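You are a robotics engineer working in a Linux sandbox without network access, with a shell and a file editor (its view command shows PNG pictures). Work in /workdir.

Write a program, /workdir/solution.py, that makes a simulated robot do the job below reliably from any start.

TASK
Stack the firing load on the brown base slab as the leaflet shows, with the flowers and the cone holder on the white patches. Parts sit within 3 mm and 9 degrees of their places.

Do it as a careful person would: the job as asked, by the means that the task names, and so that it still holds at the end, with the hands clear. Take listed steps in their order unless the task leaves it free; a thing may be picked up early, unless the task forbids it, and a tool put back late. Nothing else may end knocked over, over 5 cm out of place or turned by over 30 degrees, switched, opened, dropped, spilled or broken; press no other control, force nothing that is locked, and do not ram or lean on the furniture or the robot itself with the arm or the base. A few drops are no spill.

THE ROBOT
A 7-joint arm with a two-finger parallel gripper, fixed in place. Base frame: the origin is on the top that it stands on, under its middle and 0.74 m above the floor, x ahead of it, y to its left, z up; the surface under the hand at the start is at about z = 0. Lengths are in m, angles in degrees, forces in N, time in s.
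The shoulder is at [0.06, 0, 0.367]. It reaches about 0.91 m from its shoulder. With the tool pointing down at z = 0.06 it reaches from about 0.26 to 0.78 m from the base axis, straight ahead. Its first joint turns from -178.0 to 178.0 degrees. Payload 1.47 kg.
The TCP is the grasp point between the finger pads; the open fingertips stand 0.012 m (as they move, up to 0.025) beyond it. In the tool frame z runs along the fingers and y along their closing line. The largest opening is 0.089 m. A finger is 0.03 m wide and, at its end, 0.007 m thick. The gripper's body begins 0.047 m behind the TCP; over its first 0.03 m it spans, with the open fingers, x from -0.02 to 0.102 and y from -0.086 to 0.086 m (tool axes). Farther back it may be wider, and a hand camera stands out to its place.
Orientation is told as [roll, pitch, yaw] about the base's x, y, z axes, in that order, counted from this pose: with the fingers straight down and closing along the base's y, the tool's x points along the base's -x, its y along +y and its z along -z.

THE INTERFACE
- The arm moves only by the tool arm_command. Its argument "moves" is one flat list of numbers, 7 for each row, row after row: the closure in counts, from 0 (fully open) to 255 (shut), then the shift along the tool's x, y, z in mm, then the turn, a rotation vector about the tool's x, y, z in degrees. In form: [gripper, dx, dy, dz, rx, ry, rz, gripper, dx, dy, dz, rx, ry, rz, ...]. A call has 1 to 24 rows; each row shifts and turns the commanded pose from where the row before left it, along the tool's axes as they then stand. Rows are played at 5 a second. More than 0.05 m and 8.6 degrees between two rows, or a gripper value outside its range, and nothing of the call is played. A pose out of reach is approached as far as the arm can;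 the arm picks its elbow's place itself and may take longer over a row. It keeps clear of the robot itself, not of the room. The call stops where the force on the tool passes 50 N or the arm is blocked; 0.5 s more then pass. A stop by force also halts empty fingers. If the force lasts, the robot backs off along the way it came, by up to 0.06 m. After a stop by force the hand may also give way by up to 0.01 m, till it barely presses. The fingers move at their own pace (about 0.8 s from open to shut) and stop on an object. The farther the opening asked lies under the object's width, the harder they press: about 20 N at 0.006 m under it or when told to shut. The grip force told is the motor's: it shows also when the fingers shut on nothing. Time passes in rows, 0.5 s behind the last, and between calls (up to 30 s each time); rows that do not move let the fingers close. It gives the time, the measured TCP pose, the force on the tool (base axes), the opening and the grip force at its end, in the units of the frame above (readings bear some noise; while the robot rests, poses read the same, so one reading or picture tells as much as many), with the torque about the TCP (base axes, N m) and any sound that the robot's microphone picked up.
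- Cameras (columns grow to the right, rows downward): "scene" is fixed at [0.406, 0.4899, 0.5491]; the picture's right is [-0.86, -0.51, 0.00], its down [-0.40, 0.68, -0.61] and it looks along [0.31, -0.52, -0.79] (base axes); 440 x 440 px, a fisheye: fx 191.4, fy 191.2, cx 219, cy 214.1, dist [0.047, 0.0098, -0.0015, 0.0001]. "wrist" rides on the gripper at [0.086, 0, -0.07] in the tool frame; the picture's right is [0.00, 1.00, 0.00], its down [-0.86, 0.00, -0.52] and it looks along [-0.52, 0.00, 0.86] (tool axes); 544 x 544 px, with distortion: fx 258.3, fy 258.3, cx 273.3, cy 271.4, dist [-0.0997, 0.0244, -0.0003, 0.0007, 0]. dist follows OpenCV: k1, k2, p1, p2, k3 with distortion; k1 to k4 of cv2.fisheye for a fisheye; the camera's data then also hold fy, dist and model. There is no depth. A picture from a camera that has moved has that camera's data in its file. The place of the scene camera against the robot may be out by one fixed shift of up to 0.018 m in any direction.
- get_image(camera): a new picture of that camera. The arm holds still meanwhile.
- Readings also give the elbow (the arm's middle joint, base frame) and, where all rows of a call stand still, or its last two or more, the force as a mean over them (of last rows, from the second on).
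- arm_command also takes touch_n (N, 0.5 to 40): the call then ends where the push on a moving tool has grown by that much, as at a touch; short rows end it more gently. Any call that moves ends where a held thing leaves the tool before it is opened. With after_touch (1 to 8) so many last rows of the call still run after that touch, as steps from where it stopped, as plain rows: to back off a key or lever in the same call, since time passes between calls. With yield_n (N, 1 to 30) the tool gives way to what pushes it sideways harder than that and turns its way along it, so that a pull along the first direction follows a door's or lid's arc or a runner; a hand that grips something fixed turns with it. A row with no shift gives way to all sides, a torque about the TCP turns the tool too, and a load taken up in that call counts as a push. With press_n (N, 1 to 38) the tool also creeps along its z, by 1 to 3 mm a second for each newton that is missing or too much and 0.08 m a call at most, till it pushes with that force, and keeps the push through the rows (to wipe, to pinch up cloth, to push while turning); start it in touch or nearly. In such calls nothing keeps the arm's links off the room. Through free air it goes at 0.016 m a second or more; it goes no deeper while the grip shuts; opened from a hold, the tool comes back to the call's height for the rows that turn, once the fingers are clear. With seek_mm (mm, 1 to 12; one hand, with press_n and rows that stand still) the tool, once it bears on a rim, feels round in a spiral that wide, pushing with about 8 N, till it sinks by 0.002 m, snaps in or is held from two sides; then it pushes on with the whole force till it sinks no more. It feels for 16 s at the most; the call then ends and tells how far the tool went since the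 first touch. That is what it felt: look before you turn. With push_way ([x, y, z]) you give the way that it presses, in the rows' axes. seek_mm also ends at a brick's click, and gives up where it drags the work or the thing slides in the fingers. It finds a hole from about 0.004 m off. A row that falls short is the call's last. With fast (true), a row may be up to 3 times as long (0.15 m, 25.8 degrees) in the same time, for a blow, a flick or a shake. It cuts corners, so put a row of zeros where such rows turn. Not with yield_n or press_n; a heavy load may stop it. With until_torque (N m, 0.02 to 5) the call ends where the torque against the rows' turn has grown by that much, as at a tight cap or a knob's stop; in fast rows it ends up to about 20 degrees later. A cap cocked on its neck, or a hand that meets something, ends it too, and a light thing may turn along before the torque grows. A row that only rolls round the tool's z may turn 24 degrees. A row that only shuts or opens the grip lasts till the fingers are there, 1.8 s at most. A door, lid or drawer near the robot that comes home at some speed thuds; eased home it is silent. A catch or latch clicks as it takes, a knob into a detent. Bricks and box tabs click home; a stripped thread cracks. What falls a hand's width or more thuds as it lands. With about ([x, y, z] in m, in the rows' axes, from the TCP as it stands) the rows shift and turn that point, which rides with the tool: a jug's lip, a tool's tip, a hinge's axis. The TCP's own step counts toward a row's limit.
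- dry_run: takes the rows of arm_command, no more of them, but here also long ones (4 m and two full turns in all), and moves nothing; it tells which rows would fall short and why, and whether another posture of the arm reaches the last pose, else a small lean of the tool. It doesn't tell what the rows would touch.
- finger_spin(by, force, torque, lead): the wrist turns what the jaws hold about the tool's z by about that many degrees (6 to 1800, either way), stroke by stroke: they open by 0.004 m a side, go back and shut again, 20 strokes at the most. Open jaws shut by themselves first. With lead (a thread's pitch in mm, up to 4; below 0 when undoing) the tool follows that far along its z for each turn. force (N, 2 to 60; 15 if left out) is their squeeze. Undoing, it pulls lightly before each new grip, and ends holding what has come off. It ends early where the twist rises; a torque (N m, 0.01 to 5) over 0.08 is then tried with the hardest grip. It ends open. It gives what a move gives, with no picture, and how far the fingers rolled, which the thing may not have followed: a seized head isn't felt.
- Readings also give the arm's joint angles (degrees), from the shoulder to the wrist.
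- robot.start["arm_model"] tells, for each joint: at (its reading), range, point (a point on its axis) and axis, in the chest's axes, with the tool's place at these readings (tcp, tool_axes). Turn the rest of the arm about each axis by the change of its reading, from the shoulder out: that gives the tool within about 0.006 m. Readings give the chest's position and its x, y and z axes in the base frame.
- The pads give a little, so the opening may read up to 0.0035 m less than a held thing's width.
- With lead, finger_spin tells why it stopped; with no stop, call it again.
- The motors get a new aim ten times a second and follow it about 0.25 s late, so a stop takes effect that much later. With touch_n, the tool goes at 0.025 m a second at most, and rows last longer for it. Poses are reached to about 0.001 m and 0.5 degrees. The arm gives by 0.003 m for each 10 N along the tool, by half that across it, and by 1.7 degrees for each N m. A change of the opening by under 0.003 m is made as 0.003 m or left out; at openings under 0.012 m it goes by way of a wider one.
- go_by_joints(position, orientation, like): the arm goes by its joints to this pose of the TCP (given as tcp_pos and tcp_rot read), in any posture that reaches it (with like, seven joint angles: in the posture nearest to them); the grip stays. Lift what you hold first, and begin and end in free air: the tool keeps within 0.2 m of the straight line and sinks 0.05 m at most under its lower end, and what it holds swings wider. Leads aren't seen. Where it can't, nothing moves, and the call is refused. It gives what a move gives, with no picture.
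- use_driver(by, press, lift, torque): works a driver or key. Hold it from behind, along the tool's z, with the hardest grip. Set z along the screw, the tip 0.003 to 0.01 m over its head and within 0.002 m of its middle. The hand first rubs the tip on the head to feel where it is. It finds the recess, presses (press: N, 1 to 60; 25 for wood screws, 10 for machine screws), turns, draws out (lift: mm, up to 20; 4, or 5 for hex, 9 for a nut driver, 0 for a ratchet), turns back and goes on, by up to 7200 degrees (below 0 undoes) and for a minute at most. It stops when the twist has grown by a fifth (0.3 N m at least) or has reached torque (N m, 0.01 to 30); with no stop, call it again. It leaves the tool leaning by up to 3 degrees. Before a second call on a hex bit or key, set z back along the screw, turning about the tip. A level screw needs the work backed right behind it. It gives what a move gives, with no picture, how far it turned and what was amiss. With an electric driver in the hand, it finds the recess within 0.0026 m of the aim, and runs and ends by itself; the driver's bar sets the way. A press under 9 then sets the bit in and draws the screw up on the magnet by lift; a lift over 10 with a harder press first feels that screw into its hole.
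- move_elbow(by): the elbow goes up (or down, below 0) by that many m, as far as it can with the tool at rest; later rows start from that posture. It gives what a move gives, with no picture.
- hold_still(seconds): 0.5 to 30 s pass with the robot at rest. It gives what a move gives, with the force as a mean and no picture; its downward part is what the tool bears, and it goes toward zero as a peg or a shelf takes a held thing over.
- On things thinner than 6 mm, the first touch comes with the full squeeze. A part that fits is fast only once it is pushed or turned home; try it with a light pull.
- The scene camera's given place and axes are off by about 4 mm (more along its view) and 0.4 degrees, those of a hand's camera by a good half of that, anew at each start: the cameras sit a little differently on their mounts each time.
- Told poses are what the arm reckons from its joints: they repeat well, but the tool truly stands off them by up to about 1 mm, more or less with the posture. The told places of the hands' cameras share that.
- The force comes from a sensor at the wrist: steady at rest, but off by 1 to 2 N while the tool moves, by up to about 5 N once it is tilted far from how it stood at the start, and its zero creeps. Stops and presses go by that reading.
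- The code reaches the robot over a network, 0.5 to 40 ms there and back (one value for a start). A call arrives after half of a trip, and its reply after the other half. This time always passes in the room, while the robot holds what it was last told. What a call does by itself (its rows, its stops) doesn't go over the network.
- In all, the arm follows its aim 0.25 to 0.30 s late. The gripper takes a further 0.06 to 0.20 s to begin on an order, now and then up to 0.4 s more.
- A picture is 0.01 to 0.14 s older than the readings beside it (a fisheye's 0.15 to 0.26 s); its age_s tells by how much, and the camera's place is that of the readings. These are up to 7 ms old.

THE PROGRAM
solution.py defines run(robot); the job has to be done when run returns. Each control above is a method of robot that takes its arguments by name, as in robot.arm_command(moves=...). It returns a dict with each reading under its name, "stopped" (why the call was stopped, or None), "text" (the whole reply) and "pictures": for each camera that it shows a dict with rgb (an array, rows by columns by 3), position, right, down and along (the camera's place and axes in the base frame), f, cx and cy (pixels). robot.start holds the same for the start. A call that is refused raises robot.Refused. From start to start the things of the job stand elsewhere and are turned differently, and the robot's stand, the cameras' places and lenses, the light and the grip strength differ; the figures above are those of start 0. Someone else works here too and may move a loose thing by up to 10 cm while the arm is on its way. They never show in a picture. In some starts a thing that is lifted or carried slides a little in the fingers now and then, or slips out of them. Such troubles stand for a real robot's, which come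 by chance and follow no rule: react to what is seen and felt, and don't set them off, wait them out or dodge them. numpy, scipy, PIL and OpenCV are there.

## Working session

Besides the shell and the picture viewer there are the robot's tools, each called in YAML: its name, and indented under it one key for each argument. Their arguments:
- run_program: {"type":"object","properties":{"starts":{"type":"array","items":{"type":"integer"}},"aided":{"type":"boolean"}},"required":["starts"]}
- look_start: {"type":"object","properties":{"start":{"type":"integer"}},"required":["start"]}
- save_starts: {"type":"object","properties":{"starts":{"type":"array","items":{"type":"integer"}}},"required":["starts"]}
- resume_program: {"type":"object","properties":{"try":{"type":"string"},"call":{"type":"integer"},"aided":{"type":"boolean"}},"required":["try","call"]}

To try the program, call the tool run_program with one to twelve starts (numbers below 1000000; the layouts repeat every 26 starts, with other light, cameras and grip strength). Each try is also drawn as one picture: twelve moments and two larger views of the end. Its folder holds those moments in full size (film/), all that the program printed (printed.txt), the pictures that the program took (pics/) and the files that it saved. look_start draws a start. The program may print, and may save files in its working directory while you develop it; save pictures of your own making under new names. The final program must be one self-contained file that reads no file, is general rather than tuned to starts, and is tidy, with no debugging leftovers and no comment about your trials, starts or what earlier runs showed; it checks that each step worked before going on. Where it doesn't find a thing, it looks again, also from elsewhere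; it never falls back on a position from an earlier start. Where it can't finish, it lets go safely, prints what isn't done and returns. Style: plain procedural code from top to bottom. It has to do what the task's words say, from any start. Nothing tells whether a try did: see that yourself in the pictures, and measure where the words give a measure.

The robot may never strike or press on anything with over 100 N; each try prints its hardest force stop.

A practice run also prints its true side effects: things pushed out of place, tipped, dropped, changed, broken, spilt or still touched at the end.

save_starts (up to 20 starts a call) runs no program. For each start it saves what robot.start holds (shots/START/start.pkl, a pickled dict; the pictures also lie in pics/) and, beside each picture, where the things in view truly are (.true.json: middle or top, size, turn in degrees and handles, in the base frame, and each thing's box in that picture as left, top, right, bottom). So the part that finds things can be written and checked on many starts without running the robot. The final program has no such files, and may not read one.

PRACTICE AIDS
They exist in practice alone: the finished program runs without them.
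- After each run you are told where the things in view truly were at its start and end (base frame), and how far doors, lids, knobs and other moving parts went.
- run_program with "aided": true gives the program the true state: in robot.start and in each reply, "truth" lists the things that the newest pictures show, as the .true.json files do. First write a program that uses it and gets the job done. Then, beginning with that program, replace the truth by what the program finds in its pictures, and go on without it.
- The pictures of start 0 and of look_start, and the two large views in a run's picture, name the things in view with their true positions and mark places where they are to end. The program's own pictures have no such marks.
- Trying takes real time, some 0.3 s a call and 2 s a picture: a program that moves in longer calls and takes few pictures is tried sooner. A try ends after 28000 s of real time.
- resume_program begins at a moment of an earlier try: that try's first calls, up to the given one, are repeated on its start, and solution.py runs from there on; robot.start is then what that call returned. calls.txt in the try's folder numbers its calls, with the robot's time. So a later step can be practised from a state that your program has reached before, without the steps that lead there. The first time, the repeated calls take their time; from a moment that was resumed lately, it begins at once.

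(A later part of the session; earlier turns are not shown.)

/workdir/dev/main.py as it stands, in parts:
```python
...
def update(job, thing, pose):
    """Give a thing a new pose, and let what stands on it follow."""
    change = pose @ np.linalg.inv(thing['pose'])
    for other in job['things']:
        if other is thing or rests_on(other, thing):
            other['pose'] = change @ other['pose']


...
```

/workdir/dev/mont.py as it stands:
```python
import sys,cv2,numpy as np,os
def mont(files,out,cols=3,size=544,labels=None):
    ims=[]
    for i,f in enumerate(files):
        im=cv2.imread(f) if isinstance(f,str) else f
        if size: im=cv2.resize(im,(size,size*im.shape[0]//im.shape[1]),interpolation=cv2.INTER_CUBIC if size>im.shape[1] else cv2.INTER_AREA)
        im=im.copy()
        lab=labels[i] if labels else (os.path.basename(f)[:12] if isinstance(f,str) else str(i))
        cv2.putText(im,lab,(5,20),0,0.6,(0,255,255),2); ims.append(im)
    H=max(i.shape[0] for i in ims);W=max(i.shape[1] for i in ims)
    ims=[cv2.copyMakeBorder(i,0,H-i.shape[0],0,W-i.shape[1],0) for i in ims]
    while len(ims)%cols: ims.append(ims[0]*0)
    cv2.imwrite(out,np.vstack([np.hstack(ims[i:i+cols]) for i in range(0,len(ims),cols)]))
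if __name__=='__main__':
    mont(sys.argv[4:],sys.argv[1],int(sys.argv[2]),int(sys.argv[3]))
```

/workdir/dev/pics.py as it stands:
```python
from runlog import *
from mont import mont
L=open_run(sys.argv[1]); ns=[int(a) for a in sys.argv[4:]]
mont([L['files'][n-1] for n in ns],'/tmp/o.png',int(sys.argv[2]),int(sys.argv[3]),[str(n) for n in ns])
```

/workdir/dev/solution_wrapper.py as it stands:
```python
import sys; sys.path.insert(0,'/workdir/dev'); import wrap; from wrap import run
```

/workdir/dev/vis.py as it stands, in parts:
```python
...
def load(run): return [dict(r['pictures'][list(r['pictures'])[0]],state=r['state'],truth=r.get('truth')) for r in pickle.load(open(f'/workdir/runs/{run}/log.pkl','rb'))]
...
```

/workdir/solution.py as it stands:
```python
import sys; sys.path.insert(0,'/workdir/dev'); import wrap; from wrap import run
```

```bash
cd /workdir/runs; sed -n '/^\[10[4-9] /,/^\[13[7] /p' 027_start23/trace.txt | cut -c1-160; sed -n '/^\[8[2-9][0-9] /,$p' 027_start23/trace.txt | cut -c1-160; sed -n 845,862p 027_start23/calls.txt; cd ../dev; python pics.py 027_start23 4 320 25 26 27 28 29 30 31 32 192 193 194 195 196 197 198 199
```

```text
[104 p24 157s]   slab s0.93 [ 0.  -0.1]
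[104 p24 157s]   holder s0.97 [0.8 0.3]
[104 p24 157s]  off [-0.8  0.3]
[104 p24 157s] PICK green [481 254  41] y-226 p-0 
[110 p25 164s]   green s0.90 [0.4 0.1]
[114 p25 170s]  w14.0
[119 p26 177s]  hand s0.32 [  0.   0. -10.] 
[119 p26 177s]   holder s0.98 [-0.1  0. ]
[121 p26 181s]  gap 0.3 [0.3 0.1] 
[125 p27 185s]   holder s0.92 [-0.3 -0.2]
[125 p27 185s]   green s0.19 [0.9 2.1]
[125 p27 185s] CHECK
[132 p29 195s]   slab s0.83 [ 0.  -0.3]
[132 p29 195s]   holder s0.94 [0.2 0.1]
[132 p29 195s]   rose s0.93 [ 0.  -0.2]
[132 p29 195s]   green s0.45 [2.6 2.7]
[132 p29 195s]  AGAIN
[132 p29 195s] PICK green [699 -15  63] y-141 p-0 
[137 p30 200s]   green s0.23 [-1.7 -0.5]
[820 p191 1257s]   short s0.89 [-0.1  0. ]
[824 p191 1263s]  w24.4
[828 p192 1270s]  hand s0.78 [0.  0.  0.1] 
[828 p192 1270s]   board s0.92 [-0.1  0.1]
[830 p192 1274s]  gap -0.4 [0.3 0. ] 
[834 p193 1278s]   board s0.89 [-0.2 -0.1]
[834 p193 1278s]   short s0.85 [ 0.4 -0.4]
[834 p193 1278s]  off [-0.   0.4]
[834 p193 1278s] CHECK
[841 p195 1287s]   board s0.87 [ 0.2 -0.1]
[841 p195 1287s]   dahlia s0.81/34 [-0.2 -0. ]
[841 p195 1287s]   peony s1.00/39 [0.2 0.1]
[841 p195 1287s]   short s0.83 [0.2 0.5]
[841 p195 1287s]   short s0.78 [-0.1  0.5]
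[841 p195 1287s]   short s0.72 [0.6 0.7]
[841 p195 1287s] PICK board [ 745 -288   28] y-225 p-12 
[846 p196 1294s]   board s0.98 [0.  0.4]
[849 p196 1299s] SOUND heard: thud
[850 p196 1300s]  w25.2
[850 p196 1300s]  peek
[857 p198 1308s]  THERE? False [[1, 1, 1, 1, 1, 1, 1], [4, 4, 3, 3, 3, 3, 3]]
[857 p198 1308s]   REQ ('hold_still', '', [0.4878, 0.0886, 0.3653], [0.7, 0.3, -3.9], 0.0252)
[857 p198 1308s] ## Setback: a prop no longer stands
[857 p198 1308s]  SET DOWN [ 743.5 -288.5   24. ] tilt 0
[862 p199 1314s]  hand s1.00 [-0.3 -0.   0. ] ry0.1
[864 p199 1319s]  gap 12.5 [-0.3  0.3] 
[870 p199 1328s] ## Not done: the board is not in its place on the board.
845 1293.8 s hold_still
846 1293.8 s get_image
847 1294.7 s arm_command
848 1297.7 s arm_command
849 1298.9 s arm_command
850 1299.9 s arm_command
851 1301.1 s arm_command
852 1302.7 s go_by_joints
853 1303.8 s hold_still
854 1303.8 s get_image
855 1306.8 s go_by_joints
856 1307.8 s hold_still
857 1307.9 s get_image
858 1310.5 s go_by_joints
859 1311.7 s arm_command
860 1313.2 s hold_still
861 1314.3 s hold_still
862 1314.3 s get_image
```

View /tmp/o.png

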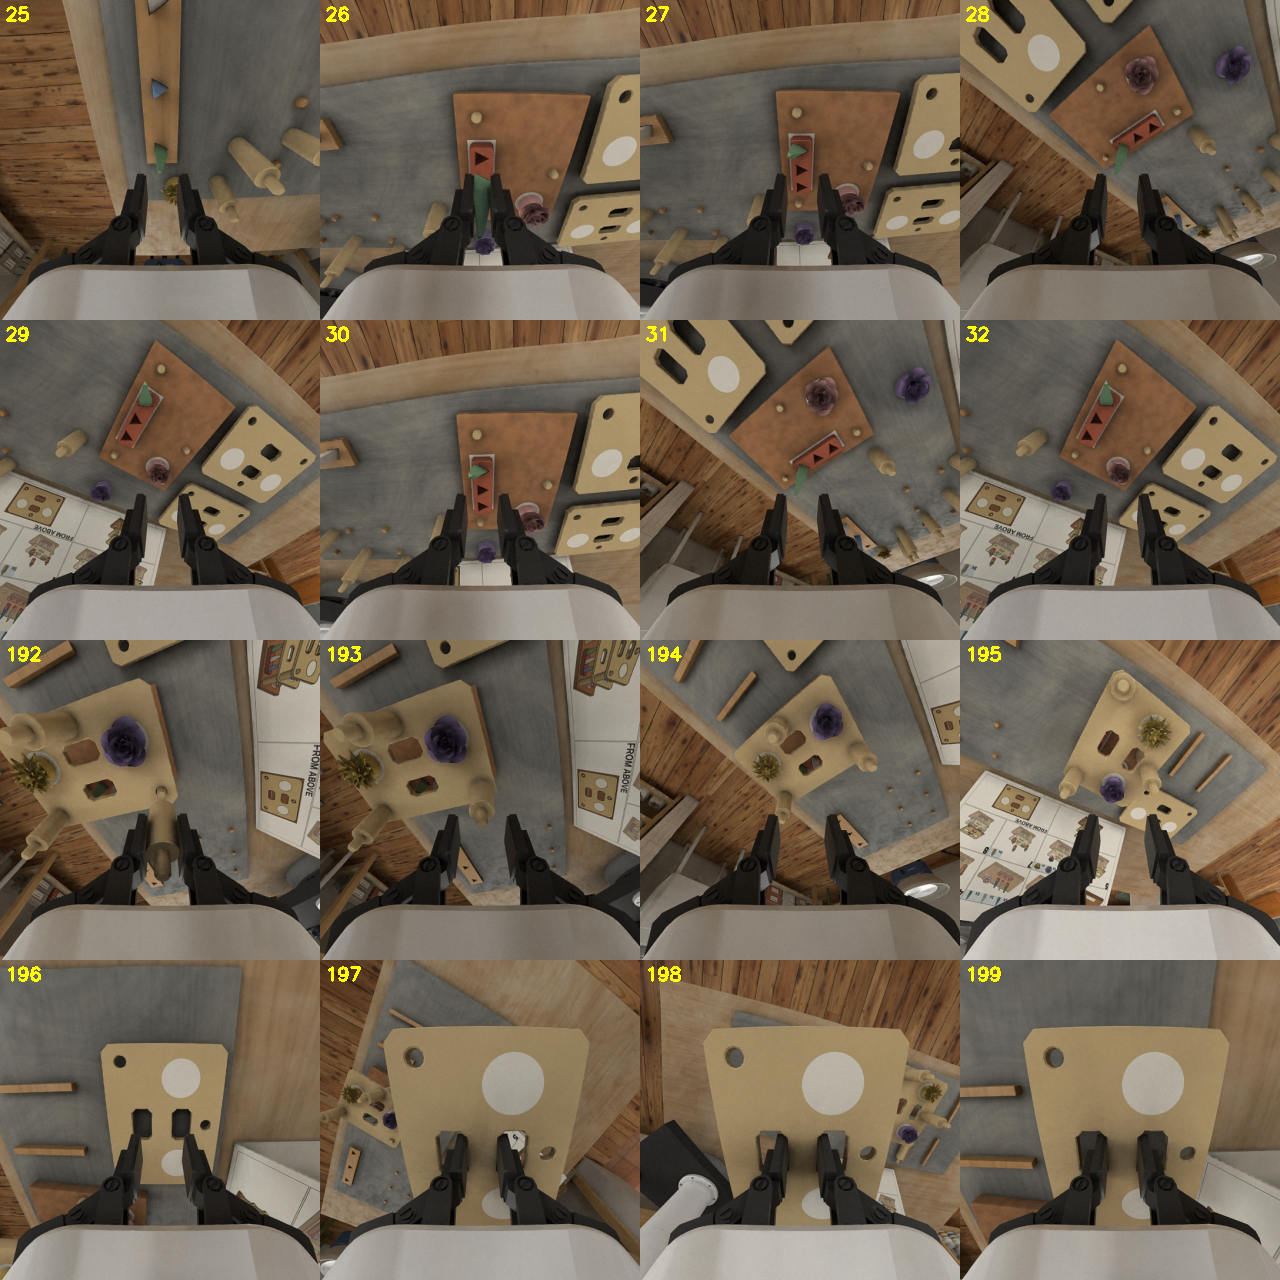

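```bash
cd /workdir/runs; for r in 021 022 024 025; do echo "== $r"; cat $r*/solution.py | head -30; cat $r*/printed.txt | cut -c1-260 | head -24; done; cd ../dev; python - <<'E'
import pickle,numpy as np
L=pickle.load(open('../runs/027_start23/log.pkl','rb'))
for n in (25,26,27,28): print(n,[(t['centre'],t.get('yaw'),t.get('tilt'),t.get('size')) for t in L['truth'][n] if 'green' in t['name']])
for n in (156,157,158,160): print(n,[(t['centre'],t.get('yaw'),t.get('tilt')) for t in L['truth'][n] if 'dahlia' in t['name']])
for n in (195,196,197,198,199): print(n,[(t['centre'],t.get('yaw'),t.get('tilt')) for t in L['truth'][n] if 'short' in t['name']])
for e in L['err']:
    if 113<=e[0]<=122: print(e[0],e[3].round(1))
E
```

```text
== 021
import sys; sys.path.insert(0,'/workdir/dev')
import numpy as np, main as m
def run(robot):
    job=dict(robot=robot,held=None,grip=255); m.note(job,robot.start,np.eye(4))
    def show(tag):
        r=robot.get_image(camera='scene'); r2=robot.get_image(camera='wrist')
        print(tag,job['tool'][:3,3].round(),job['joints'],[(t['centre'],t['tilt']) for t in r['truth']+r2['truth'] if 'short' in t['name']])
    show('start')
    m.reach_for(job,m.raised(job['aim'],30),step=15); show('lift30')
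    m.reach_for(job,m.raised(job['aim'],240-job['aim'][2,3])); show('lift')
    goal=m.frame((699,-70,240),m.attitude(-139,-12)); J=m.postures(goal[None])[0][0]; print(J)
    r=robot.go_by_joints(position=(goal[:3,3]/1000).tolist(),orientation=m.Rotation.from_matrix(goal[:3,:3]@m.DOWN).as_euler('xyz',degrees=True).tolist(),like=J.tolist())
    print(r['text']); m.note(job,r,goal); show('swing')
start [ 745. -284.   48.] [-20.7  71.8  -1.5  53.1  -4.9  44.4  27.2] [([0.736, -0.107, 0.144], 0), ([0.727, 0.013, 0.144], 0), ([0.618, -0.081, 0.144], 0), ([0.736, -0.107, 0.144], 0), ([0.727, 0.013, 0.144], 0), ([0.618, -0.081, 0.144], 0)]
lift30 [ 744. -284.   78.] [-20.6  67.7  -1.5  55.8  -4.8  45.8  27. ] [([0.736, -0.107, 0.144], 0), ([0.727, 0.013, 0.144], 0), ([0.655, -0.056, 0.122], 90), ([0.736, -0.107, 0.144], 0), ([0.727, 0.013, 0.144], 0), ([0.655, -0.055, 0.122], 90)]
lift [ 745. -284.  240.] [-20.4  54.7  -1.7  52.3  -3.8  62.2  25.3] [([0.736, -0.107, 0.144], 0), ([0.727, 0.013, 0.144], 0), ([0.652, -0.051, 0.122], 90), ([0.736, -0.107, 0.144], 0), ([0.727, 0.013, 0.144], 0), ([0.652, -0.051, 0.122], 90)]
[-8.92665972e+00  3.24964985e+01  4.67660755e-02  8.90245896e+01
  1.17282301e+01  5.12726811e+01 -5.66659237e+01]
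clock: 695.0
tcp_pos: [0.6979, -0.0703, 0.24]
tcp_rot: [-0.1, 12.0, -139.1]
ft_force: [0.0, -0.1, -3.9]
wrist_torque: [0.01, 0.01, -0.01]
width: 0.0248
finger_force: 21.2
joint angles: [-9.5, 32.4, 0.7, 89.2, 11.4, 51.2, -56.5]
elbow: [0.2589, -0.033, 0.5858]
chest position: [0.0001, -0.0001, 0.3669]
chest axes: [[1.0, 0.0001, -0.0001], [-0.0001, 1.0, 0.0], [0.0001, 0.0, 1.0]]
swing [698. -70. 240.] [ -9.5  32.4   0.7  89.2  11.4  51.2 -56.5] [([0.736, -0.107, 0.144], 0), ([0.727, 0.013, 0.144], 0), ([0.652, -0.051, 0.122], 90), ([0.736, -0.107, 0.144], 0), ([0.727, 0.013, 0.144], 0), ([0.652, -0.051, 0.122], 90)]
== 022
import sys; sys.path.insert(0,'/workdir/dev')
import numpy as np, main as m
def run(robot):
    for i in range(6):
        r=robot.hold_still(seconds=0.5 if i<4 else 4); p=robot.get_image(camera='scene')
        print(r['clock'],[(t['centre'],t['tilt']) for t in p['truth'] if 'short' in t['name'] and t['centre'][0]<0.7],[l for l in r['text'].split('\n') if 'heard' in l])
690.7 [([0.657, -0.059, 0.121], 91)] []
691.8 [([0.652, -0.051, 0.122], 90)] []
692.9 [([0.652, -0.051, 0.122], 90)] []
694.0 [([0.652, -0.051, 0.122], 90)] []
698.6 [([0.652, -0.052, 0.122], 90)] []
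703.2 [([0.652, -0.052, 0.122], 90)] []
== 024
import sys; sys.path.insert(0,'/workdir/dev')
import numpy as np, main as m
np.set_printoptions(precision=2,suppress=True)
def run(robot):
    job=dict(robot=robot,held=None,grip=255); r0=robot.hold_still(seconds=0.5); m.note(job,r0,np.eye(4))
    R=m.turn('z',m.heading(job['tool']))
    def show(tag):
        r=robot.hold_still(seconds=0.5); F=(np.array(r['ft_force'])-r0['ft_force'])@R; T=(np.array(r['wrist_torque'])-r0['wrist_torque'])@R
        print(tag,round(1000*r['tcp_pos'][2],1),F,T,(1000*np.array([-T[1],T[0]])/max(F[2],1)).round()); return F[2]
    m.glide(job,m.raised(job['aim'],-70),step=3,touch_n=8); show('touch')
    for force in (8,12,16,20):
        z=job['tool'][2,3]; s=m.glide(job,m.raised(job['aim'],-10),step=3,touch_n=force); print(force,s,round(job['tool'][2,3]-z,1),end=' '); show('')
    p=robot.get_image(camera='scene'); print([(t['name'][:7],t['tilt']) for t in p['truth'] if t['centre'][2]>0.06 and 'kiln' in t['name']])
    m.glide(job,m.raised(job['aim'],30),step=10)
    p=robot.get_image(camera='scene'); print([(t['name'][:7],t['tilt']) for t in p['truth'] if t['centre'][2]>0.06 and 'kiln' in t['name']])
touch 185.2 [-0.4  -0.31  1.3 ] [ 0.11 -0.07 -0.01] [53. 86.]
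8 True -0.1  185.2 [-0.17  0.41  1.6 ] [ 0.09 -0.06 -0.01] [40. 56.]
12 True 0.0  185.1 [-0.02  0.28  1.1 ] [ 0.07 -0.02 -0.01] [21. 66.]
16 False -0.3  184.7 [ 2.76 -3.55 13.4 ] [0.09 0.21 0.01] [-16.   7.]
20 False -4.5  180.3 [ 5.05 -5.64 21.2 ] [-0.02  0.04 -0.02] [-2. -1.]
[('tall ki', 1), ('tall ki', 1), ('kiln sh', 1), ('short k', 0), ('short k', 1), ('short k', 91), ('kiln sh', 11)]
[('tall ki', 0), ('tall ki', 0), ('kiln sh', 0), ('short k', 0), ('short k', 0), ('short k', 90), ('kiln sh', 10)]
== 025
import sys; sys.path.insert(0,'/workdir/dev')
import numpy as np, main as m
np.set_printoptions(precision=2,suppress=True)
def run(robot):
    job=dict(robot=robot,held=None,grip=255); r0=robot.hold_still(seconds=0.5); m.note(job,r0,np.eye(4))
    R=m.turn('z',m.heading(job['tool']))
    def show(tag):
        r=robot.hold_still(seconds=0.5); F=(np.array(r['ft_force'])-r0['ft_force'])@R; T=(np.array(r['wrist_torque'])-r0['wrist_torque'])@R
        robot.get_image(camera='wrist'); p=robot.get_image(camera='scene')
        print(tag,r['width'],F,T,[(t['name'][:7],t['tilt']) for t in p['truth'] if t['centre'][2]>0.06 and 'kiln' in t['name']])
    m.glide(job,m.raised(job['aim'],-70),step=3,touch_n=8); show('touch')
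    m.set_opening(job,35); show('open'); show('open')
    m.set_opening(job,0); show('shut')
    m.glide(job,m.raised(job['aim'],30),step=10); show('lifted')
touch 0.0248 [-0.31  0.4   0.6 ] [ 0.04 -0.06  0.  ] [('tall ki', 0), ('tall ki', 0), ('kiln sh', 0), ('short k', 0), ('short k', 0), ('short k', 90), ('kiln sh', 0)]
open 0.0348 [ 0.15 -0.13  4.2 ] [-0.03 -0.02  0.02] [('tall ki', 0), ('tall ki', 0), ('kiln sh', 0), ('short k', 5), ('short k', 3), ('short k', 90), ('kiln sh', 17)]
open 0.0348 [ 0.3  -0.26  4.1 ] [-0.02 -0.04  0.02] [('tall ki', 0), ('tall ki', 0), ('kiln sh', 0), ('short k', 6), ('short k', 3), ('short k', 90), ('kiln sh', 16)]
shut 0.0236 [ 2.34 -0.95  6.2 ] [-0.07 -0.01  0.04] [('tall ki', 0), ('tall ki', 0), ('kiln sh', 0), ('short k', 2), ('short k', 0), ('short k', 90), ('kiln sh', 14)]
lifted 0.0 [-0.03 -0.5   4.1 ] [-0.03 -0.02  0.02] [('tall ki', 0), ('tall ki', 0), ('tall ki', 0), ('kiln sh', 0), ('short k', 41), ('short k', 90), ('kiln sh', 29)]
25 [([0.479, 0.253, 0.041], 135.0, 0, [0.016, 0.014, 0.058])]
26 [([0.696, -0.02, 0.105], -140.0, 1, [0.016, 0.014, 0.058])]
27 [([0.703, -0.008, 0.067], -140.0, 26, [0.016, 0.014, 0.058])]
28 [([0.703, -0.008, 0.067], -140.0, 26, [0.016, 0.014, 0.058])]
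156 [([0.418, 0.285, 0.028], -37.0, 0)]
157 [([0.418, 0.285, 0.028], -37.0, 0)]
158 [([0.431, 0.258, 0.028], -37.0, 0)]
160 [([0.431, 0.258, 0.028], -37.0, 0)]
195 [([0.737, -0.107, 0.144], 56.0, 0), ([0.618, -0.08, 0.144], -136.0, 0), ([0.728, 0.014, 0.144], -41.0, 0)]
196 [([0.737, -0.107, 0.144], 56.0, 0), ([0.618, -0.08, 0.144], -136.0, 0), ([0.728, 0.014, 0.144], -41.0, 0)]
197 [([0.736, -0.107, 0.144], 56.0, 0), ([0.679, -0.263, 0.025], 139.0, 90), ([0.727, 0.014, 0.144], -41.0, 0)]
198 [([0.736, -0.107, 0.144], 56.0, 0), ([0.679, -0.263, 0.025], 139.0, 90), ([0.727, 0.014, 0.144], -41.0, 0)]
199 [([0.736, -0.107, 0.144], 56.0, 0), ([0.679, -0.263, 0.025], 139.0, 90), ([0.727, 0.014, 0.144], -41.0, 0)]
113 [479.9 252.9  51.2]
114 [479.9 252.7  81.4]
115 [479.8 252.7 160.1]
116 [698.3 -19.3 159.6]
117 [698.1 -18.9 114.7]
118 [697.7 -18.8 114.2]
120 [697.8 -18.8 114.2]
121 [698.2 -18.9  83.6]
122 [698.2 -19.   83.5]
```

```bash
cd /workdir; cat > solution.py <<'E'
import sys; sys.path.insert(0,'/workdir/dev')
import numpy as np, main as m
def run(robot):
    def show(tag,r): print(tag,r['clock'],r['tcp_pos'],r['tcp_rot'],r['ft_force'],r['wrist_torque'],r['width'],r['finger_force'],r.get('stopped'))
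    show('start',robot.start); robot.get_image(camera='wrist')
    show('shut',robot.arm_command(moves=[255,0,0,0,0,0,0])); robot.get_image(camera='wrist')
    g=round(255*(1-36/89))
    for k in range(3):
        show('open',robot.arm_command(moves=[g,0,0,0,0,0,0]))
        show('shut',robot.arm_command(moves=[255,0,0,0,0,0,0]))
    show('open',robot.arm_command(moves=[round(255*(1-31/89)),0,0,0,0,0,0]))
    show('down',robot.arm_command(moves=[round(255*(1-31/89)),0,0,1,0,0,0]*8,touch_n=4))
E
grep -h -A4 "PICK \(green\|white\|blue\)" runs/02[037]*/trace.txt | grep " hand" | sed 's/.*hand//' | sort | awk '{printf "%s | ", $0} END {print ""}' | tr -s ' '
```

```text
 s0.06 [0. 0. 0.] | s0.06 [0. 0. 0.] | s0.31 [0. 0. 0.6] | s0.32 [ 0. 0. -10.] | s0.35 [ 0. 0. -2.8] | s0.41 [ 0. -0. 0.2] | s0.41 [0. 0. 1.5] | s0.50 [ 0. 0. -4.3] | s0.50 [-0. -0. 0.1] | s0.50 [-0. 0. 2.] | s0.58 [-0. 0. 1.3] | s0.58 [-0. 0. -0.1] | s0.59 [ 0. -0. 0.7] | s0.59 [ 0. -0. 2.1] | s0.59 [0. 0. 2.2] | s0.60 [ 0. -0. 1.2] | s0.61 [-0. 0. 1.6] | s0.61 [-0. -0. 1.3] | s0.61 [-0. -0. 2.] | s0.61 [0. 0. 0.9] | s0.61 [0. 0. 2.3] | s0.62 [ 0. 0. -0.8] | s0.62 [0. 0. 1.8] | s0.65 [ 0. -0. 0.1] | s0.65 [ 0. -0. 0.9] | s0.65 [ 0. -0. 2.1] | s0.65 [-0. 0. 1.3] | s0.65 [0. 0. 1.5] | s0.67 [ 0. -0. 2.1] | s0.67 [ 0. -0. 2.1] | s0.67 [-0. 0. 1.5] | s0.67 [-0. 0. 1.9] | s0.67 [-0. 0. -0.1] | s0.67 [-0. -0. 1.] | s0.67 [0. 0. 2.] | s0.68 [-0. -0. -0.3] | s0.69 [ 0. -0. 2.5] | s0.69 [ 0. -0. 2.] | s0.69 [-0. 0. 2.4] | s0.69 [0. 0. 1.2] | s0.69 [0. 0. 2.4] | s0.71 [ 0. -0. 1.4] | s0.71 [-0. -0. 1.2] | s0.75 [ 0. -0. 1.1] | s0.76 [-0. 0. 1.2] | s0.76 [0. 0. 1.8] | s0.78 [0. 0. 2.1] | s0.79 [ 0. -0. 0.6] | s0.81 [0. 0. 1.1] | s0.83 [-0. -0. 1.2] | s0.83 [-0. -0. 1.] | s0.88 [ 0. -0. -0.8] | s0.88 [-0. 0. -0.8] | s0.94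 [ 0. 0. -0.1] | s1.00 [ 0. 0. -0.1] | 
```

resume_program:
  try: "027_start10"
  call: 122

```text
start 10: the program ran to its end; ended at 201 s after 11 calls; force stops 1, the hardest at 50 N; side effects: kiln board is still touched; picture: runs/028_start10/film.png
truly, at the start (base frame, m): kiln base slab middle [0.612, -0.067, 0.026], turned 135.0 degrees; tall kiln prop middle [0.428, -0.035, 0.056], turned 0.0 degrees; tall kiln prop middle [0.278, 0.165, 0.056], turned -4.0 degrees; tall kiln prop middle [0.319, 0.132, 0.056], turned 48.0 degrees; kiln shelf board middle [0.861, -0.171, 0.029], turned 135.0 degrees; short kiln prop middle [0.489, 0.004, 0.047], turned 172.0 degrees; short kiln prop middle [0.407, 0.221, 0.047], turned -123.0 degrees; short kiln prop middle [0.412, 0.294, 0.047], turned -100.0 degrees; kiln shelf board middle [0.745, -0.288, 0.029], turned 135.0 degrees; unfired rose middle [0.46, 0.157, 0.03], turned 135.0 degrees; unfired dahlia middle [0.374, 0.176, 0.028], turned 38.0 degrees; unfired peony middle [0.628, 0.124, 0.03], turned -43.0 degrees; cone holder middle [0.722, -0.008, 0.02], turned -13.0 degrees; green firing cone middle [0.479, 0.253, 0.041], turned 135.0 degrees; white firing cone middle [0.578, 0.154, 0.041], turned 135.0 degrees; blue firing cone middle [0.529, 0.204, 0.041], turned 135.0 degrees
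truly, at the end (base frame, m): kiln base slab middle [0.612, -0.067, 0.026], turned 135.0 degrees; tall kiln prop middle [0.428, -0.035, 0.056], turned 0.0 degrees; tall kiln prop middle [0.278, 0.165, 0.056], turned -4.0 degrees; tall kiln prop middle [0.319, 0.132, 0.056], turned 48.0 degrees; kiln shelf board middle [0.861, -0.171, 0.029], turned 135.0 degrees; short kiln prop middle [0.489, 0.004, 0.047], turned 172.0 degrees; short kiln prop middle [0.407, 0.221, 0.047], turned -123.0 degrees; short kiln prop middle [0.412, 0.294, 0.047], turned -100.0 degrees; kiln shelf board middle [0.745, -0.288, 0.029], turned 135.0 degrees; unfired rose middle [0.552, -0.048, 0.048], turned -139.0 degrees; unfired dahlia middle [0.374, 0.176, 0.028], turned 38.0 degrees; unfired peony middle [0.628, 0.124, 0.03], turned -43.0 degrees; cone holder middle [0.722, -0.008, 0.02], turned -13.0 degrees; white firing cone middle [0.578, 0.154, 0.041], turned 135.0 degrees; blue firing cone middle [0.529, 0.204, 0.041], turned 135.0 degrees; kiln ware board middle [0.626, -0.053, 0.012], turned 135.0 degrees
start 190.4 [0.7215, -0.0063, 0.039] [0.0, 0.0, 166.6] [0.3, 0.0, 0.0] [-0.01, 0.04, -0.01] 0.036 0.1 None
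shut 191.5 [0.7213, -0.0068, 0.0392] [0.1, -0.1, 166.6] [0.4, 0.3, -0.3] [-0.04, 0.04, 0.01] 0.026 20.6 stopped in row 1: the force on the tool passed its limit at 50 N (the readings are from after the stop); the commanded pose is now the measured one
open 192.3 [0.7216, -0.0071, 0.0391] [0.1, 0.0, 166.7] [0.2, 0.2, -0.3] [-0.03, 0.03, -0.01] 0.0352 0.0 None
shut 193.4 [0.7216, -0.0071, 0.0392] [0.1, 0.0, 166.7] [0.0, 0.2, -0.2] [-0.07, -0.01, 0.0] 0.026 21.0 None
open 194.4 [0.7215, -0.0071, 0.0391] [0.1, -0.1, 166.7] [0.1, 0.3, -0.2] [-0.06, 0.02, 0.0] 0.036 0.0 None
shut 195.6 [0.7215, -0.0071, 0.0391] [0.1, -0.1, 166.7] [0.0, 0.2, -0.2] [-0.02, -0.01, 0.0] 0.026 21.0 None
open 196.8 [0.7213, -0.007, 0.0396] [0.1, -0.1, 166.7] [0.2, 0.0, 0.0] [-0.02, 0.03, 0.0] 0.0364 0.0 None
shut 197.9 [0.7213, -0.007, 0.0396] [0.1, -0.1, 166.7] [0.5, -0.1, -0.2] [0.02, 0.07, -0.01] 0.026 20.8 None
open 198.9 [0.7212, -0.007, 0.0394] [0.1, -0.1, 166.7] [0.4, 0.0, -0.2] [-0.02, 0.06, -0.01] 0.0312 0.1 None
down 200.7 [0.7215, -0.007, 0.0372] [0.1, -0.1, 166.7] [0.1, -0.1, 0.5] [0.01, 0.05, 0.0] 0.0312 0.0 stopped in row 6: the force on the tool changed by as much as was asked; the commanded pose now lies on the row's line, as far along as the tool got
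```

```bash
cd /workdir; cat > solution.py <<'E'
import sys; sys.path.insert(0,'/workdir/dev')
import numpy as np, main as m
def run(robot):
    def show(tag,r):
        p=robot.get_image(camera='scene')
        print(tag,r['clock'],r['tcp_pos'],r['ft_force'],r['width'],[(t['centre'],t['tilt']) for t in p['truth'] if 'short' in t['name'] and t['centre'][0]<0.7],[l for l in r['text'].split('\n') if 'heard' in l])
    show('start',robot.start)
    show('rest',robot.hold_still(seconds=3))
    show('shut',robot.arm_command(moves=[255,0,0,0,0,0,0]))
    show('rest',robot.hold_still(seconds=3))
E
grep -c . runs/020_start23/trace.txt; grep "Setback\|SOUND\|REQ" runs/020_start23/trace.txt | head -5 | cut -c1-200
```

```text
333
[465 p86 705s] SOUND heard: thud
[479 p91 726s]   REQ ('hold_still', '', [0.6996, -0.0826, 0.2782], [0.0, 0.0, -0.5], 0.0348)
[479 p91 726s] ## Setback: the short prop cannot be set down
[560 p113 842s]   REQ ('arm_command', 'stopped in row 9: the force on the tool changed by as much a', [0.681, -0.1148, 0.1539], [-0.1, -0.1, 0.1], 0.0624)
[560 p113 842s] ## Setback: the hand did not get where it was sent
```

resume_program:
  try: "027_start23"
  call: 848
  aided: true

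```text
start 23: the program ran to its end; ended at 1306 s after 7 calls; force stops 0; side effects: kiln shelf is still touched; picture: runs/029_start23/film.png
truly, at the start (base frame, m): kiln base slab middle [0.703, -0.069, 0.026], turned -139.0 degrees; tall kiln prop middle [0.39, -0.039, 0.056], turned -134.0 degrees; tall kiln prop middle [0.35, 0.046, 0.056], turned 135.0 degrees; tall kiln prop middle [0.407, 0.184, 0.056], turned -30.0 degrees; kiln shelf board middle [0.861, -0.171, 0.029], turned 135.0 degrees; short kiln prop middle [0.564, -0.038, 0.047], turned -34.0 degrees; short kiln prop middle [0.377, 0.238, 0.047], turned 93.0 degrees; short kiln prop middle [0.365, 0.125, 0.047], turned -158.0 degrees; kiln shelf board middle [0.745, -0.288, 0.029], turned 135.0 degrees; unfired rose middle [0.46, 0.157, 0.03], turned 135.0 degrees; unfired dahlia middle [0.418, 0.285, 0.028], turned -37.0 degrees; unfired peony middle [0.552, -0.151, 0.03], turned -102.0 degrees; cone holder middle [0.628, 0.099, 0.02], turned -41.0 degrees; green firing cone middle [0.479, 0.253, 0.041], turned 135.0 degrees; white firing cone middle [0.578, 0.154, 0.041], turned 135.0 degrees; blue firing cone middle [0.529, 0.204, 0.041], turned 135.0 degrees
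truly, at the end (base frame, m): kiln base slab middle [0.703, -0.069, 0.026], turned -139.0 degrees; tall kiln prop middle [0.727, 0.013, 0.074], turned 134.0 degrees; tall kiln prop middle [0.618, -0.08, 0.074], turned -149.0 degrees; kiln shelf board middle [0.704, -0.069, 0.105], turned -140.0 degrees; short kiln prop middle [0.737, -0.107, 0.144], turned 56.0 degrees; short kiln prop middle [0.618, -0.08, 0.144], turned -175.0 degrees; short kiln prop middle [0.728, 0.014, 0.144], turned -42.0 degrees; kiln shelf board middle [0.745, -0.287, 0.029], turned 135.0 degrees; unfired dahlia middle [0.756, -0.047, 0.125], turned 27.0 degrees; unfired peony middle [0.674, -0.117, 0.127], turned 50.0 degrees; cone holder middle [0.675, -0.037, 0.038], turned -140.0 degrees; green firing cone middle [0.697, -0.015, 0.063], turned -21.0 degrees; white firing cone middle [0.675, -0.037, 0.063], turned -140.0 degrees; blue firing cone middle [0.654, -0.056, 0.063], turned -140.0 degrees; kiln ware board middle [0.626, -0.053, 0.012], turned 135.0 degrees; firing load leaflet middle [0.425, -0.254, 0.133], turned 135.0 degrees
start 1297.7 [0.7446, -0.2832, 0.0479] [0.9, 0.6, -0.8] 0.0344 [([0.618, -0.08, 0.144], 0)] []
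rest 1301.3 [0.7445, -0.2832, 0.0478] [0.9, 0.6, -0.8] 0.0344 [([0.618, -0.08, 0.144], 0)] []
shut 1302.5 [0.7443, -0.2833, 0.0477] [0.0, 0.2, -0.6] 0.0252 [([0.609, -0.077, 0.146], 17)] []
rest 1306.1 [0.7444, -0.2831, 0.0478] [0.3, 0.3, -0.5] 0.0252 [([0.618, -0.08, 0.144], 0)] []
```

```bash
cd /workdir/dev; cp solution_wrapper.py ../solution.py; cat > t_jolt.py <<'E'
import pickle,glob,sys,re,numpy as np
for a in sys.argv[1:]:
  for d in sorted(glob.glob(f'/workdir/runs/{a}*')):
    try: L=pickle.load(open(d+'/log.pkl','rb'))
    except Exception: continue
    picks={}
    for l in open(d+'/trace.txt'):
        k=re.match(r'\[(\d+) p(\d+) \d+s\] (PICK \w+| w\d)',l)
        if k and k[3].startswith('PICK'): last=k[3][5:]
        elif k: picks[int(k[2])]=last
    seen=[]; out={}
    for n in sorted(L['truth']):
        for t in L['truth'][n] or []:
            c=np.array(t['centre'])
            old=[s for s in seen if s['name']==t['name'] and np.linalg.norm(s['c']-c)<0.004]
            if old:
                s=old[0]; dy=(t['yaw']-s['yaw']+180)%360-180
                between=[f'{picks[p]}@{p}' for p in range(s['n'],n) if p in picks]
                if abs(dy)>=3 and n-s['age']>1: out.setdefault((n,tuple(between[-2:])),[]).append(f"{t['name'].split()[0]}{t['name'].split()[-1][:2]} z{c[2]*1000:.0f} {dy:.0f}")
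                s.update(c=c,yaw=t['yaw'],n=n)
            else: seen.append(dict(name=t['name'],c=c,yaw=t['yaw'],n=n,age=n))
    print(d[-11:],'; '.join(f'p{k[0]} {list(k[1])} {" ".join(v)}' for k,v in out.items()))
E
python t_jolt.py 018 019 020 023 027 | cut -c1-420
```

```text
018_start14 
018_start25 p164 ['short@158', 'short@163'] shortpr z83 90; p165 ['short@158', 'short@163'] shortpr z47 87
/018_start3 p73 ['peony@67', 'dahlia@72'] unfiredda z155 29; p74 ['dahlia@72'] unfiredda z125 30Traceback (most recent call last):
  File "/workdir/dev/t_jolt.py", line 21, in <module>
    else: seen.append(dict(name=t['name'],c=c,yaw=t['yaw'],n=n,age=n))
                                                  ~^^^^^^^
KeyError: 'yaw'
```

```bash
cd /workdir/dev; sed -i "s/            c=np.array(t\['centre'\])/            if 'yaw' not in t: continue\n            c=np.array(t['centre'])/" t_jolt.py; python t_jolt.py 018 019 020 023 027 | cut -c1-420
```

```text
018_start14 
018_start25 p164 ['short@158', 'short@163'] shortpr z83 90; p165 ['short@158', 'short@163'] shortpr z47 87
/018_start3 p73 ['peony@67', 'dahlia@72'] unfiredda z155 29; p74 ['dahlia@72'] unfiredda z125 30
/018_start8 
019_start11 
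019_start12 
019_start22 
019_start25 p92 ['peony@86', 'dahlia@91'] unfiredda z154 -4
/020_start1 
020_start23 p65 ['peony@64'] unfiredpe z157 -8; p109 ['board@85', 'peony@108'] unfiredpe z157 -138; p168 ['peony@108', 'dahlia@167'] unfiredda z155 114; p169 ['dahlia@167'] unfiredda z125 113; p192 ['dahlia@167', 'peony@191'] unfiredpe z157 87; p215 ['peony@214'] unfiredpe z157 74; p216 ['peony@191', 'peony@214'] unfiredpe z127 22
/020_start4 
/020_start9 
/023_start0 
023_start17 
023_start20 
/023_start5 p73 ['peony@72'] unfiredpe z157 21
/023_start6 
/023_start7 
027_start10 p79 ['peony@78'] unfiredpe z157 -58; p80 ['peony@78'] unfiredpe z127 -58
027_start15 
027_start16 
027_start18 
027_start19 
027_start21 
027_start23 p124 ['green@122'] greenco z63 120; p134 ['blue@128', 'holder@133'] greenco z93 117; p135 ['holder@133'] greenco z63 -4
027_start24 
```

```bash
cd /workdir; cat > solution.py <<'E'
import sys; sys.path.insert(0,'/workdir/dev')
import numpy as np, main as m
def run(robot):
    def show(tag,r):
        p=robot.get_image(camera='scene')
        print(tag,r['clock'],r['width'],r['finger_force'],[(t['centre'],t['tilt'],t['yaw']) for t in p['truth'] if 'short' in t['name'] and t['centre'][0]<0.7],[l for l in r['text'].split('\n') if 'heard' in l])
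    def to(w): show(w,robot.arm_command(moves=[round(255*(1-w/89)),0,0,0,0,0,0]))
    for w in (30,26.5,18,35,0,35,0): to(w)
E
```

```text
(no output)
```

resume_program:
  try: "027_start23"
  call: 848
  aided: true

```text
start 23: the program ran to its end; ended at 1306 s after 14 calls; force stops 0; side effects: kiln shelf is still touched; picture: runs/030_start23/film.png
truly, at the start (base frame, m): kiln base slab middle [0.703, -0.069, 0.026], turned -139.0 degrees; tall kiln prop middle [0.39, -0.039, 0.056], turned -134.0 degrees; tall kiln prop middle [0.35, 0.046, 0.056], turned 135.0 degrees; tall kiln prop middle [0.407, 0.184, 0.056], turned -30.0 degrees; kiln shelf board middle [0.861, -0.171, 0.029], turned 135.0 degrees; short kiln prop middle [0.564, -0.038, 0.047], turned -34.0 degrees; short kiln prop middle [0.377, 0.238, 0.047], turned 93.0 degrees; short kiln prop middle [0.365, 0.125, 0.047], turned -158.0 degrees; kiln shelf board middle [0.745, -0.288, 0.029], turned 135.0 degrees; unfired rose middle [0.46, 0.157, 0.03], turned 135.0 degrees; unfired dahlia middle [0.418, 0.285, 0.028], turned -37.0 degrees; unfired peony middle [0.552, -0.151, 0.03], turned -102.0 degrees; cone holder middle [0.628, 0.099, 0.02], turned -41.0 degrees; green firing cone middle [0.479, 0.253, 0.041], turned 135.0 degrees; white firing cone middle [0.578, 0.154, 0.041], turned 135.0 degrees; blue firing cone middle [0.529, 0.204, 0.041], turned 135.0 degrees
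truly, at the end (base frame, m): kiln base slab middle [0.703, -0.069, 0.026], turned -139.0 degrees; tall kiln prop middle [0.727, 0.013, 0.074], turned 134.0 degrees; tall kiln prop middle [0.618, -0.08, 0.074], turned -145.0 degrees; kiln shelf board middle [0.703, -0.069, 0.105], turned -139.0 degrees; short kiln prop middle [0.736, -0.107, 0.144], turned 56.0 degrees; short kiln prop middle [0.617, -0.08, 0.144], turned -144.0 degrees; short kiln prop middle [0.728, 0.014, 0.144], turned -41.0 degrees; kiln shelf board middle [0.745, -0.288, 0.029], turned 135.0 degrees; unfired dahlia middle [0.755, -0.048, 0.125], turned 27.0 degrees; unfired peony middle [0.674, -0.118, 0.127], turned 50.0 degrees; cone holder middle [0.675, -0.037, 0.038], turned -140.0 degrees; green firing cone middle [0.697, -0.015, 0.063], turned -21.0 degrees; white firing cone middle [0.675, -0.037, 0.063], turned -140.0 degrees; blue firing cone middle [0.654, -0.056, 0.063], turned -140.0 degrees; kiln ware board middle [0.626, -0.053, 0.012], turned 135.0 degrees; firing load leaflet middle [0.425, -0.254, 0.133], turned 135.0 degrees
30 1298.7 0.0304 0.1 [([0.618, -0.08, 0.144], 0, -136.0)] []
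26.5 1300.1 0.0264 0.3 [([0.618, -0.08, 0.144], 0, -136.0)] []
18 1301.1 0.0252 20.7 [([0.617, -0.08, 0.144], 0, -144.0)] []
35 1302.2 0.0348 0.0 [([0.617, -0.08, 0.144], 0, -144.0)] []
0 1303.4 0.0252 20.8 [([0.617, -0.08, 0.144], 0, -144.0)] []
35 1304.4 0.0348 0.1 [([0.617, -0.08, 0.144], 0, -144.0)] []
0 1305.7 0.0252 21.1 [([0.617, -0.08, 0.144], 0, -144.0)] []
```

```bash
cd /workdir; sed -i 's/for w in (30,26.5,18,35,0,35,0): to(w)/for w in (27,0): to(w)/' solution.py
```

```text
(no output)
```

resume_program:
  try: "027_start23"
  call: 848
  aided: true

```text
start 23: the program ran to its end; ended at 1300 s after 4 calls; force stops 0; side effects: kiln shelf is still touched; picture: runs/031_start23/film.png
truly, at the start (base frame, m): kiln base slab middle [0.703, -0.069, 0.026], turned -139.0 degrees; tall kiln prop middle [0.39, -0.039, 0.056], turned -134.0 degrees; tall kiln prop middle [0.35, 0.046, 0.056], turned 135.0 degrees; tall kiln prop middle [0.407, 0.184, 0.056], turned -30.0 degrees; kiln shelf board middle [0.861, -0.171, 0.029], turned 135.0 degrees; short kiln prop middle [0.564, -0.038, 0.047], turned -34.0 degrees; short kiln prop middle [0.377, 0.238, 0.047], turned 93.0 degrees; short kiln prop middle [0.365, 0.125, 0.047], turned -158.0 degrees; kiln shelf board middle [0.745, -0.288, 0.029], turned 135.0 degrees; unfired rose middle [0.46, 0.157, 0.03], turned 135.0 degrees; unfired dahlia middle [0.418, 0.285, 0.028], turned -37.0 degrees; unfired peony middle [0.552, -0.151, 0.03], turned -102.0 degrees; cone holder middle [0.628, 0.099, 0.02], turned -41.0 degrees; green firing cone middle [0.479, 0.253, 0.041], turned 135.0 degrees; white firing cone middle [0.578, 0.154, 0.041], turned 135.0 degrees; blue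 firing cone middle [0.529, 0.204, 0.041], turned 135.0 degrees
truly, at the end (base frame, m): kiln base slab middle [0.703, -0.069, 0.026], turned -139.0 degrees; tall kiln prop middle [0.727, 0.013, 0.074], turned 134.0 degrees; tall kiln prop middle [0.618, -0.08, 0.074], turned -149.0 degrees; kiln shelf board middle [0.703, -0.069, 0.105], turned -139.0 degrees; short kiln prop middle [0.736, -0.107, 0.144], turned 56.0 degrees; short kiln prop middle [0.599, -0.277, 0.013], turned 46.0 degrees; short kiln prop middle [0.727, 0.013, 0.144], turned -41.0 degrees; kiln shelf board middle [0.745, -0.288, 0.029], turned 135.0 degrees; unfired dahlia middle [0.757, -0.046, 0.125], turned 26.0 degrees; unfired peony middle [0.674, -0.118, 0.127], turned 51.0 degrees; cone holder middle [0.675, -0.037, 0.038], turned -140.0 degrees; green firing cone middle [0.697, -0.014, 0.063], turned -21.0 degrees; white firing cone middle [0.675, -0.037, 0.063], turned -140.0 degrees; blue firing cone middle [0.654, -0.056, 0.063], turned -140.0 degrees; kiln ware board middle [0.626, -0.053, 0.012], turned 135.0 degrees; firing load leaflet middle [0.422, -0.256, 0.133], turned 135.0 degrees
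27 1298.9 0.0264 0.1 [([0.531, -0.22, 0.09], 7, 97.0)] []
0 1299.9 0.0252 20.8 [([0.599, -0.277, 0.013], 90, 46.0)] []
```

```bash
cd /workdir/dev; cp solution_wrapper.py ../solution.py; cat runlog.py; cat t_hand3.py; sed -n 1,40p vis.py
```

```text
import sys,json,glob;sys.path.insert(0,'/workdir/dev')
from data import *
import main as m
def open_run(name):
    d=glob.glob(f'/workdir/runs/{name}*')[0]; L=pickle.load(open(d+'/log.pkl','rb')); L['dir']=d
    L['files']=[f for f in sorted(glob.glob(d+'/pics/*_wrist.png'),key=lambda f:int(f.split('/')[-1].split('_')[0])) if '/000_' not in f]; return L
def view(L,n,mount=None):
    f=L['files'][n-1]; p=json.load(open(f[:-3]+'json')); p['rgb']=cv2.imread(f)[...,::-1].copy()
    v=m.make_view(p,L['mount'] if mount is None else mount,[]); tool=v['told']@np.linalg.inv(m.frame((86,0,-70),AX)); w=width(L,n)
    v['fingers']=np.split(m.carry(tool,m.finger_points(w,w)),2); v['tool']=tool
    v=m.develop(v,L['mat'],L['grey']); v['n']=n; return v
AX=m.Rotation.from_matrix(np.array([[0,1,0],[-0.857,0,-0.515],[-0.515,0,0.857]]).T).as_matrix()
def width(L,n):
    if 'width' in L: return L['width'][n]
    import re; w=op=89
    for l in open(L['dir']+'/trace.txt'):
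        k=re.match(r'\[\d+ p(\d+) \d+s\] (.*)',l)
        if not k or int(k[1])>=n: continue
        if k[2].startswith('PICK'): w=op={'ta':38,'sh':38,'ho':36,'bo':35,'gr':26,'wh':26,'bl':26}.get(k[2][5:7],62)
        elif re.match(r' w\d',k[2]): w=float(k[2][2:])
        elif k[2].startswith(' gap'): w=op
    return w
def show(L,sel,r=80,s=2,cols=5,labels=False,out='/tmp/o.png'):
    ims=[];lab=[]
    for tag,t,ns in L['fits']:
        for n in ns:
            if sel(tag,t,n):
                v=view(L,n); big=t['kind'] in m.FLAT
                for lb in ((False,True) if labels else (False,)):
                    ims.append(cv2.resize(zoom(v,[(t,t['pose'])],v['pose'][:3,3]+100*v['pose'][:3,2],270,1,lb),(2*r*s,)*2,interpolation=cv2.INTER_AREA) if big else zoom(v,[(t,t['pose'])],m.middle(t),r,s,lb)); lab.append(f"{n} {tag} {t['support']:.2f}")
    mont(ims,out,cols,0,lab)
from runlog import *
ax=m.Rotation.from_matrix(np.array([[0,1,0],[-0.857,0,-0.515],[-0.515,0,0.857]]).T).as_matrix()
for run in sys.argv[2:]:
    L=open_run(run); out=[]
    for tag,t,ns in L['fits']:
        if tag!='hand' or sys.argv[1] not in t['kind'] or ns[0]>140: continue
        v=view(L,ns[0]); tool=v['told']@np.linalg.inv(m.frame((86,0,-70),ax))
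        cen=lambda t: m.middle(t) if 'cone' not in t['kind'] else m.carry(t['pose'],[(0,2.33,29.1)])[0]
        tr=min(L['truth'][ns[0]],key=lambda o:np.linalg.norm(np.array(o['centre'])*1000-cen(t))); e=np.array(tr['centre'])*1000
        if not m.upright(t): continue
        p=t['pose'].copy()
        if m.tilt(p)>3: p=m.frame((*e[:2],p[2,3]),m.turn('z',m.heading(p)))
        p[2,3]+=e[2]-cen(dict(t,pose=p))[2]; res=[]
        for slide in (0,4,10,20):
            th=dict(kind=t['kind'],pose=p,grasp=np.linalg.inv(m.raised(p,slide))@tool); job=dict(held=th,things=[th],tool=tool)
            m.measure_grasp(job,v); res.append(f"{cen(th)[2]-e[2]:.0f}"+(f"t{m.tilt(th['pose']):.0f}" if m.tilt(th['pose'])>1.5 else ''))
        s=m.fit(th,[m.expectant(v,[])],np.full(6,1e-3),reaches=(1,))['support']
        out.append(f"{ns[0]}{t['kind'][0]} {s:.2f} "+','.join(res)+(f" T{tr['tilt']}" if tr['tilt']>1 else ''))
    print(run[4:],' | '.join(out))
import numpy as np,cv2,pickle
from scipy.spatial.transform import Rotation as Rot
from mont import mont
def load(run): return [dict(r['pictures'][list(r['pictures'])[0]],state=r['state'],truth=r.get('truth')) for r in pickle.load(open(f'/workdir/runs/{run}/log.pkl','rb'))]
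def project(pic,X):
    c=(np.asarray(X)-pic['position'])@np.array([pic['right'],pic['down'],pic['along']]).T
    d=pic['dist']
    if pic['model']=='fisheye':
        r=np.hypot(c[...,0],c[...,1])+1e-12;t=np.arctan2(r,c[...,2]);t2=t*t
        s=t*(1+t2*(d[0]+t2*(d[1]+t2*(d[2]+t2*d[3]))))/r;x,y=c[...,0]*s,c[...,1]*s
    else:
        z=np.maximum(c[...,2],1e-4);x,y=c[...,0]/z,c[...,1]/z;r2=x*x+y*y;k=1+r2*(d[0]+r2*(d[1]+r2*d[4]))
        x,y=x*k+2*d[2]*x*y+d[3]*(r2+2*x*x),y*k+d[2]*(r2+2*y*y)+2*d[3]*x*y
    return np.stack([pic['cx']+pic['f']*x,pic['cy']+pic['fy']*y],-1)
def ortho(pic,o,u,v,w,h,res):
    a,b=np.meshgrid(np.arange(-w/2,w/2+1e-9,res),np.arange(h/2,-h/2-1e-9,-res))
    uv=project(pic,np.asarray(o)+a[...,None]*u+b[...,None]*v).astype(np.float32)
    return cv2.remap(pic['rgb'],uv[...,0],uv[...,1],cv2.INTER_CUBIC)
def crop(pic,X,r=70,s=4):
    c=project(pic,np.array(X)); M=np.array([[s,0,s*(r-c[0])],[0,s,s*(r-c[1])]])
    return cv2.warpAffine(pic['rgb'],M,(2*r*s,2*r*s),flags=cv2.INTER_CUBIC)[...,::-1]
def ax(yaw):
    a=np.radians(yaw);return np.array([np.cos(a),np.sin(a),0]),np.array([-np.sin(a),np.cos(a),0])
from scipy.optimize import least_squares
from scipy.ndimage import gaussian_filter1d
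def rz(a):
    c,s=np.cos(a),np.sin(a);return np.array([[c,-s,0],[s,c,0],[0,0,1.]])
def corrected(pic,d):
    A=np.array([pic['right'],pic['down'],pic['along']]).T
    B=A@Rot.from_rotvec(d[3:6]).as_matrix()
    if len(d)>6: pic=dict(pic,f=pic['f']*(1+d[6]),fy=pic['fy']*(1+d[6]),cx=pic['cx']+d[7]*258,cy=pic['cy']+d[8]*258,dist=pic['dist']+np.array([d[9],0,0,0,0]))
    return dict(pic,position=pic['position']+A@d[:3],right=B[:,0],down=B[:,1],along=B[:,2])
def circle(c,r,n=32):
    a=np.arange(n)*2*np.pi/n;o=np.stack([np.cos(a),np.sin(a),0*a],1)
    return np.array(c)+r*o,np.stack([-o[:,1],o[:,0],0*a],1),o
def poly(V,z,ns,skip=0.15):
    P=[];T=[];O=[];V=np.array(V,float)
    for i in range(len(V)):
        a,b=V[i],V[(i+1)%len(V)];n=ns[i%len(ns)]
        if n==0: continue
```

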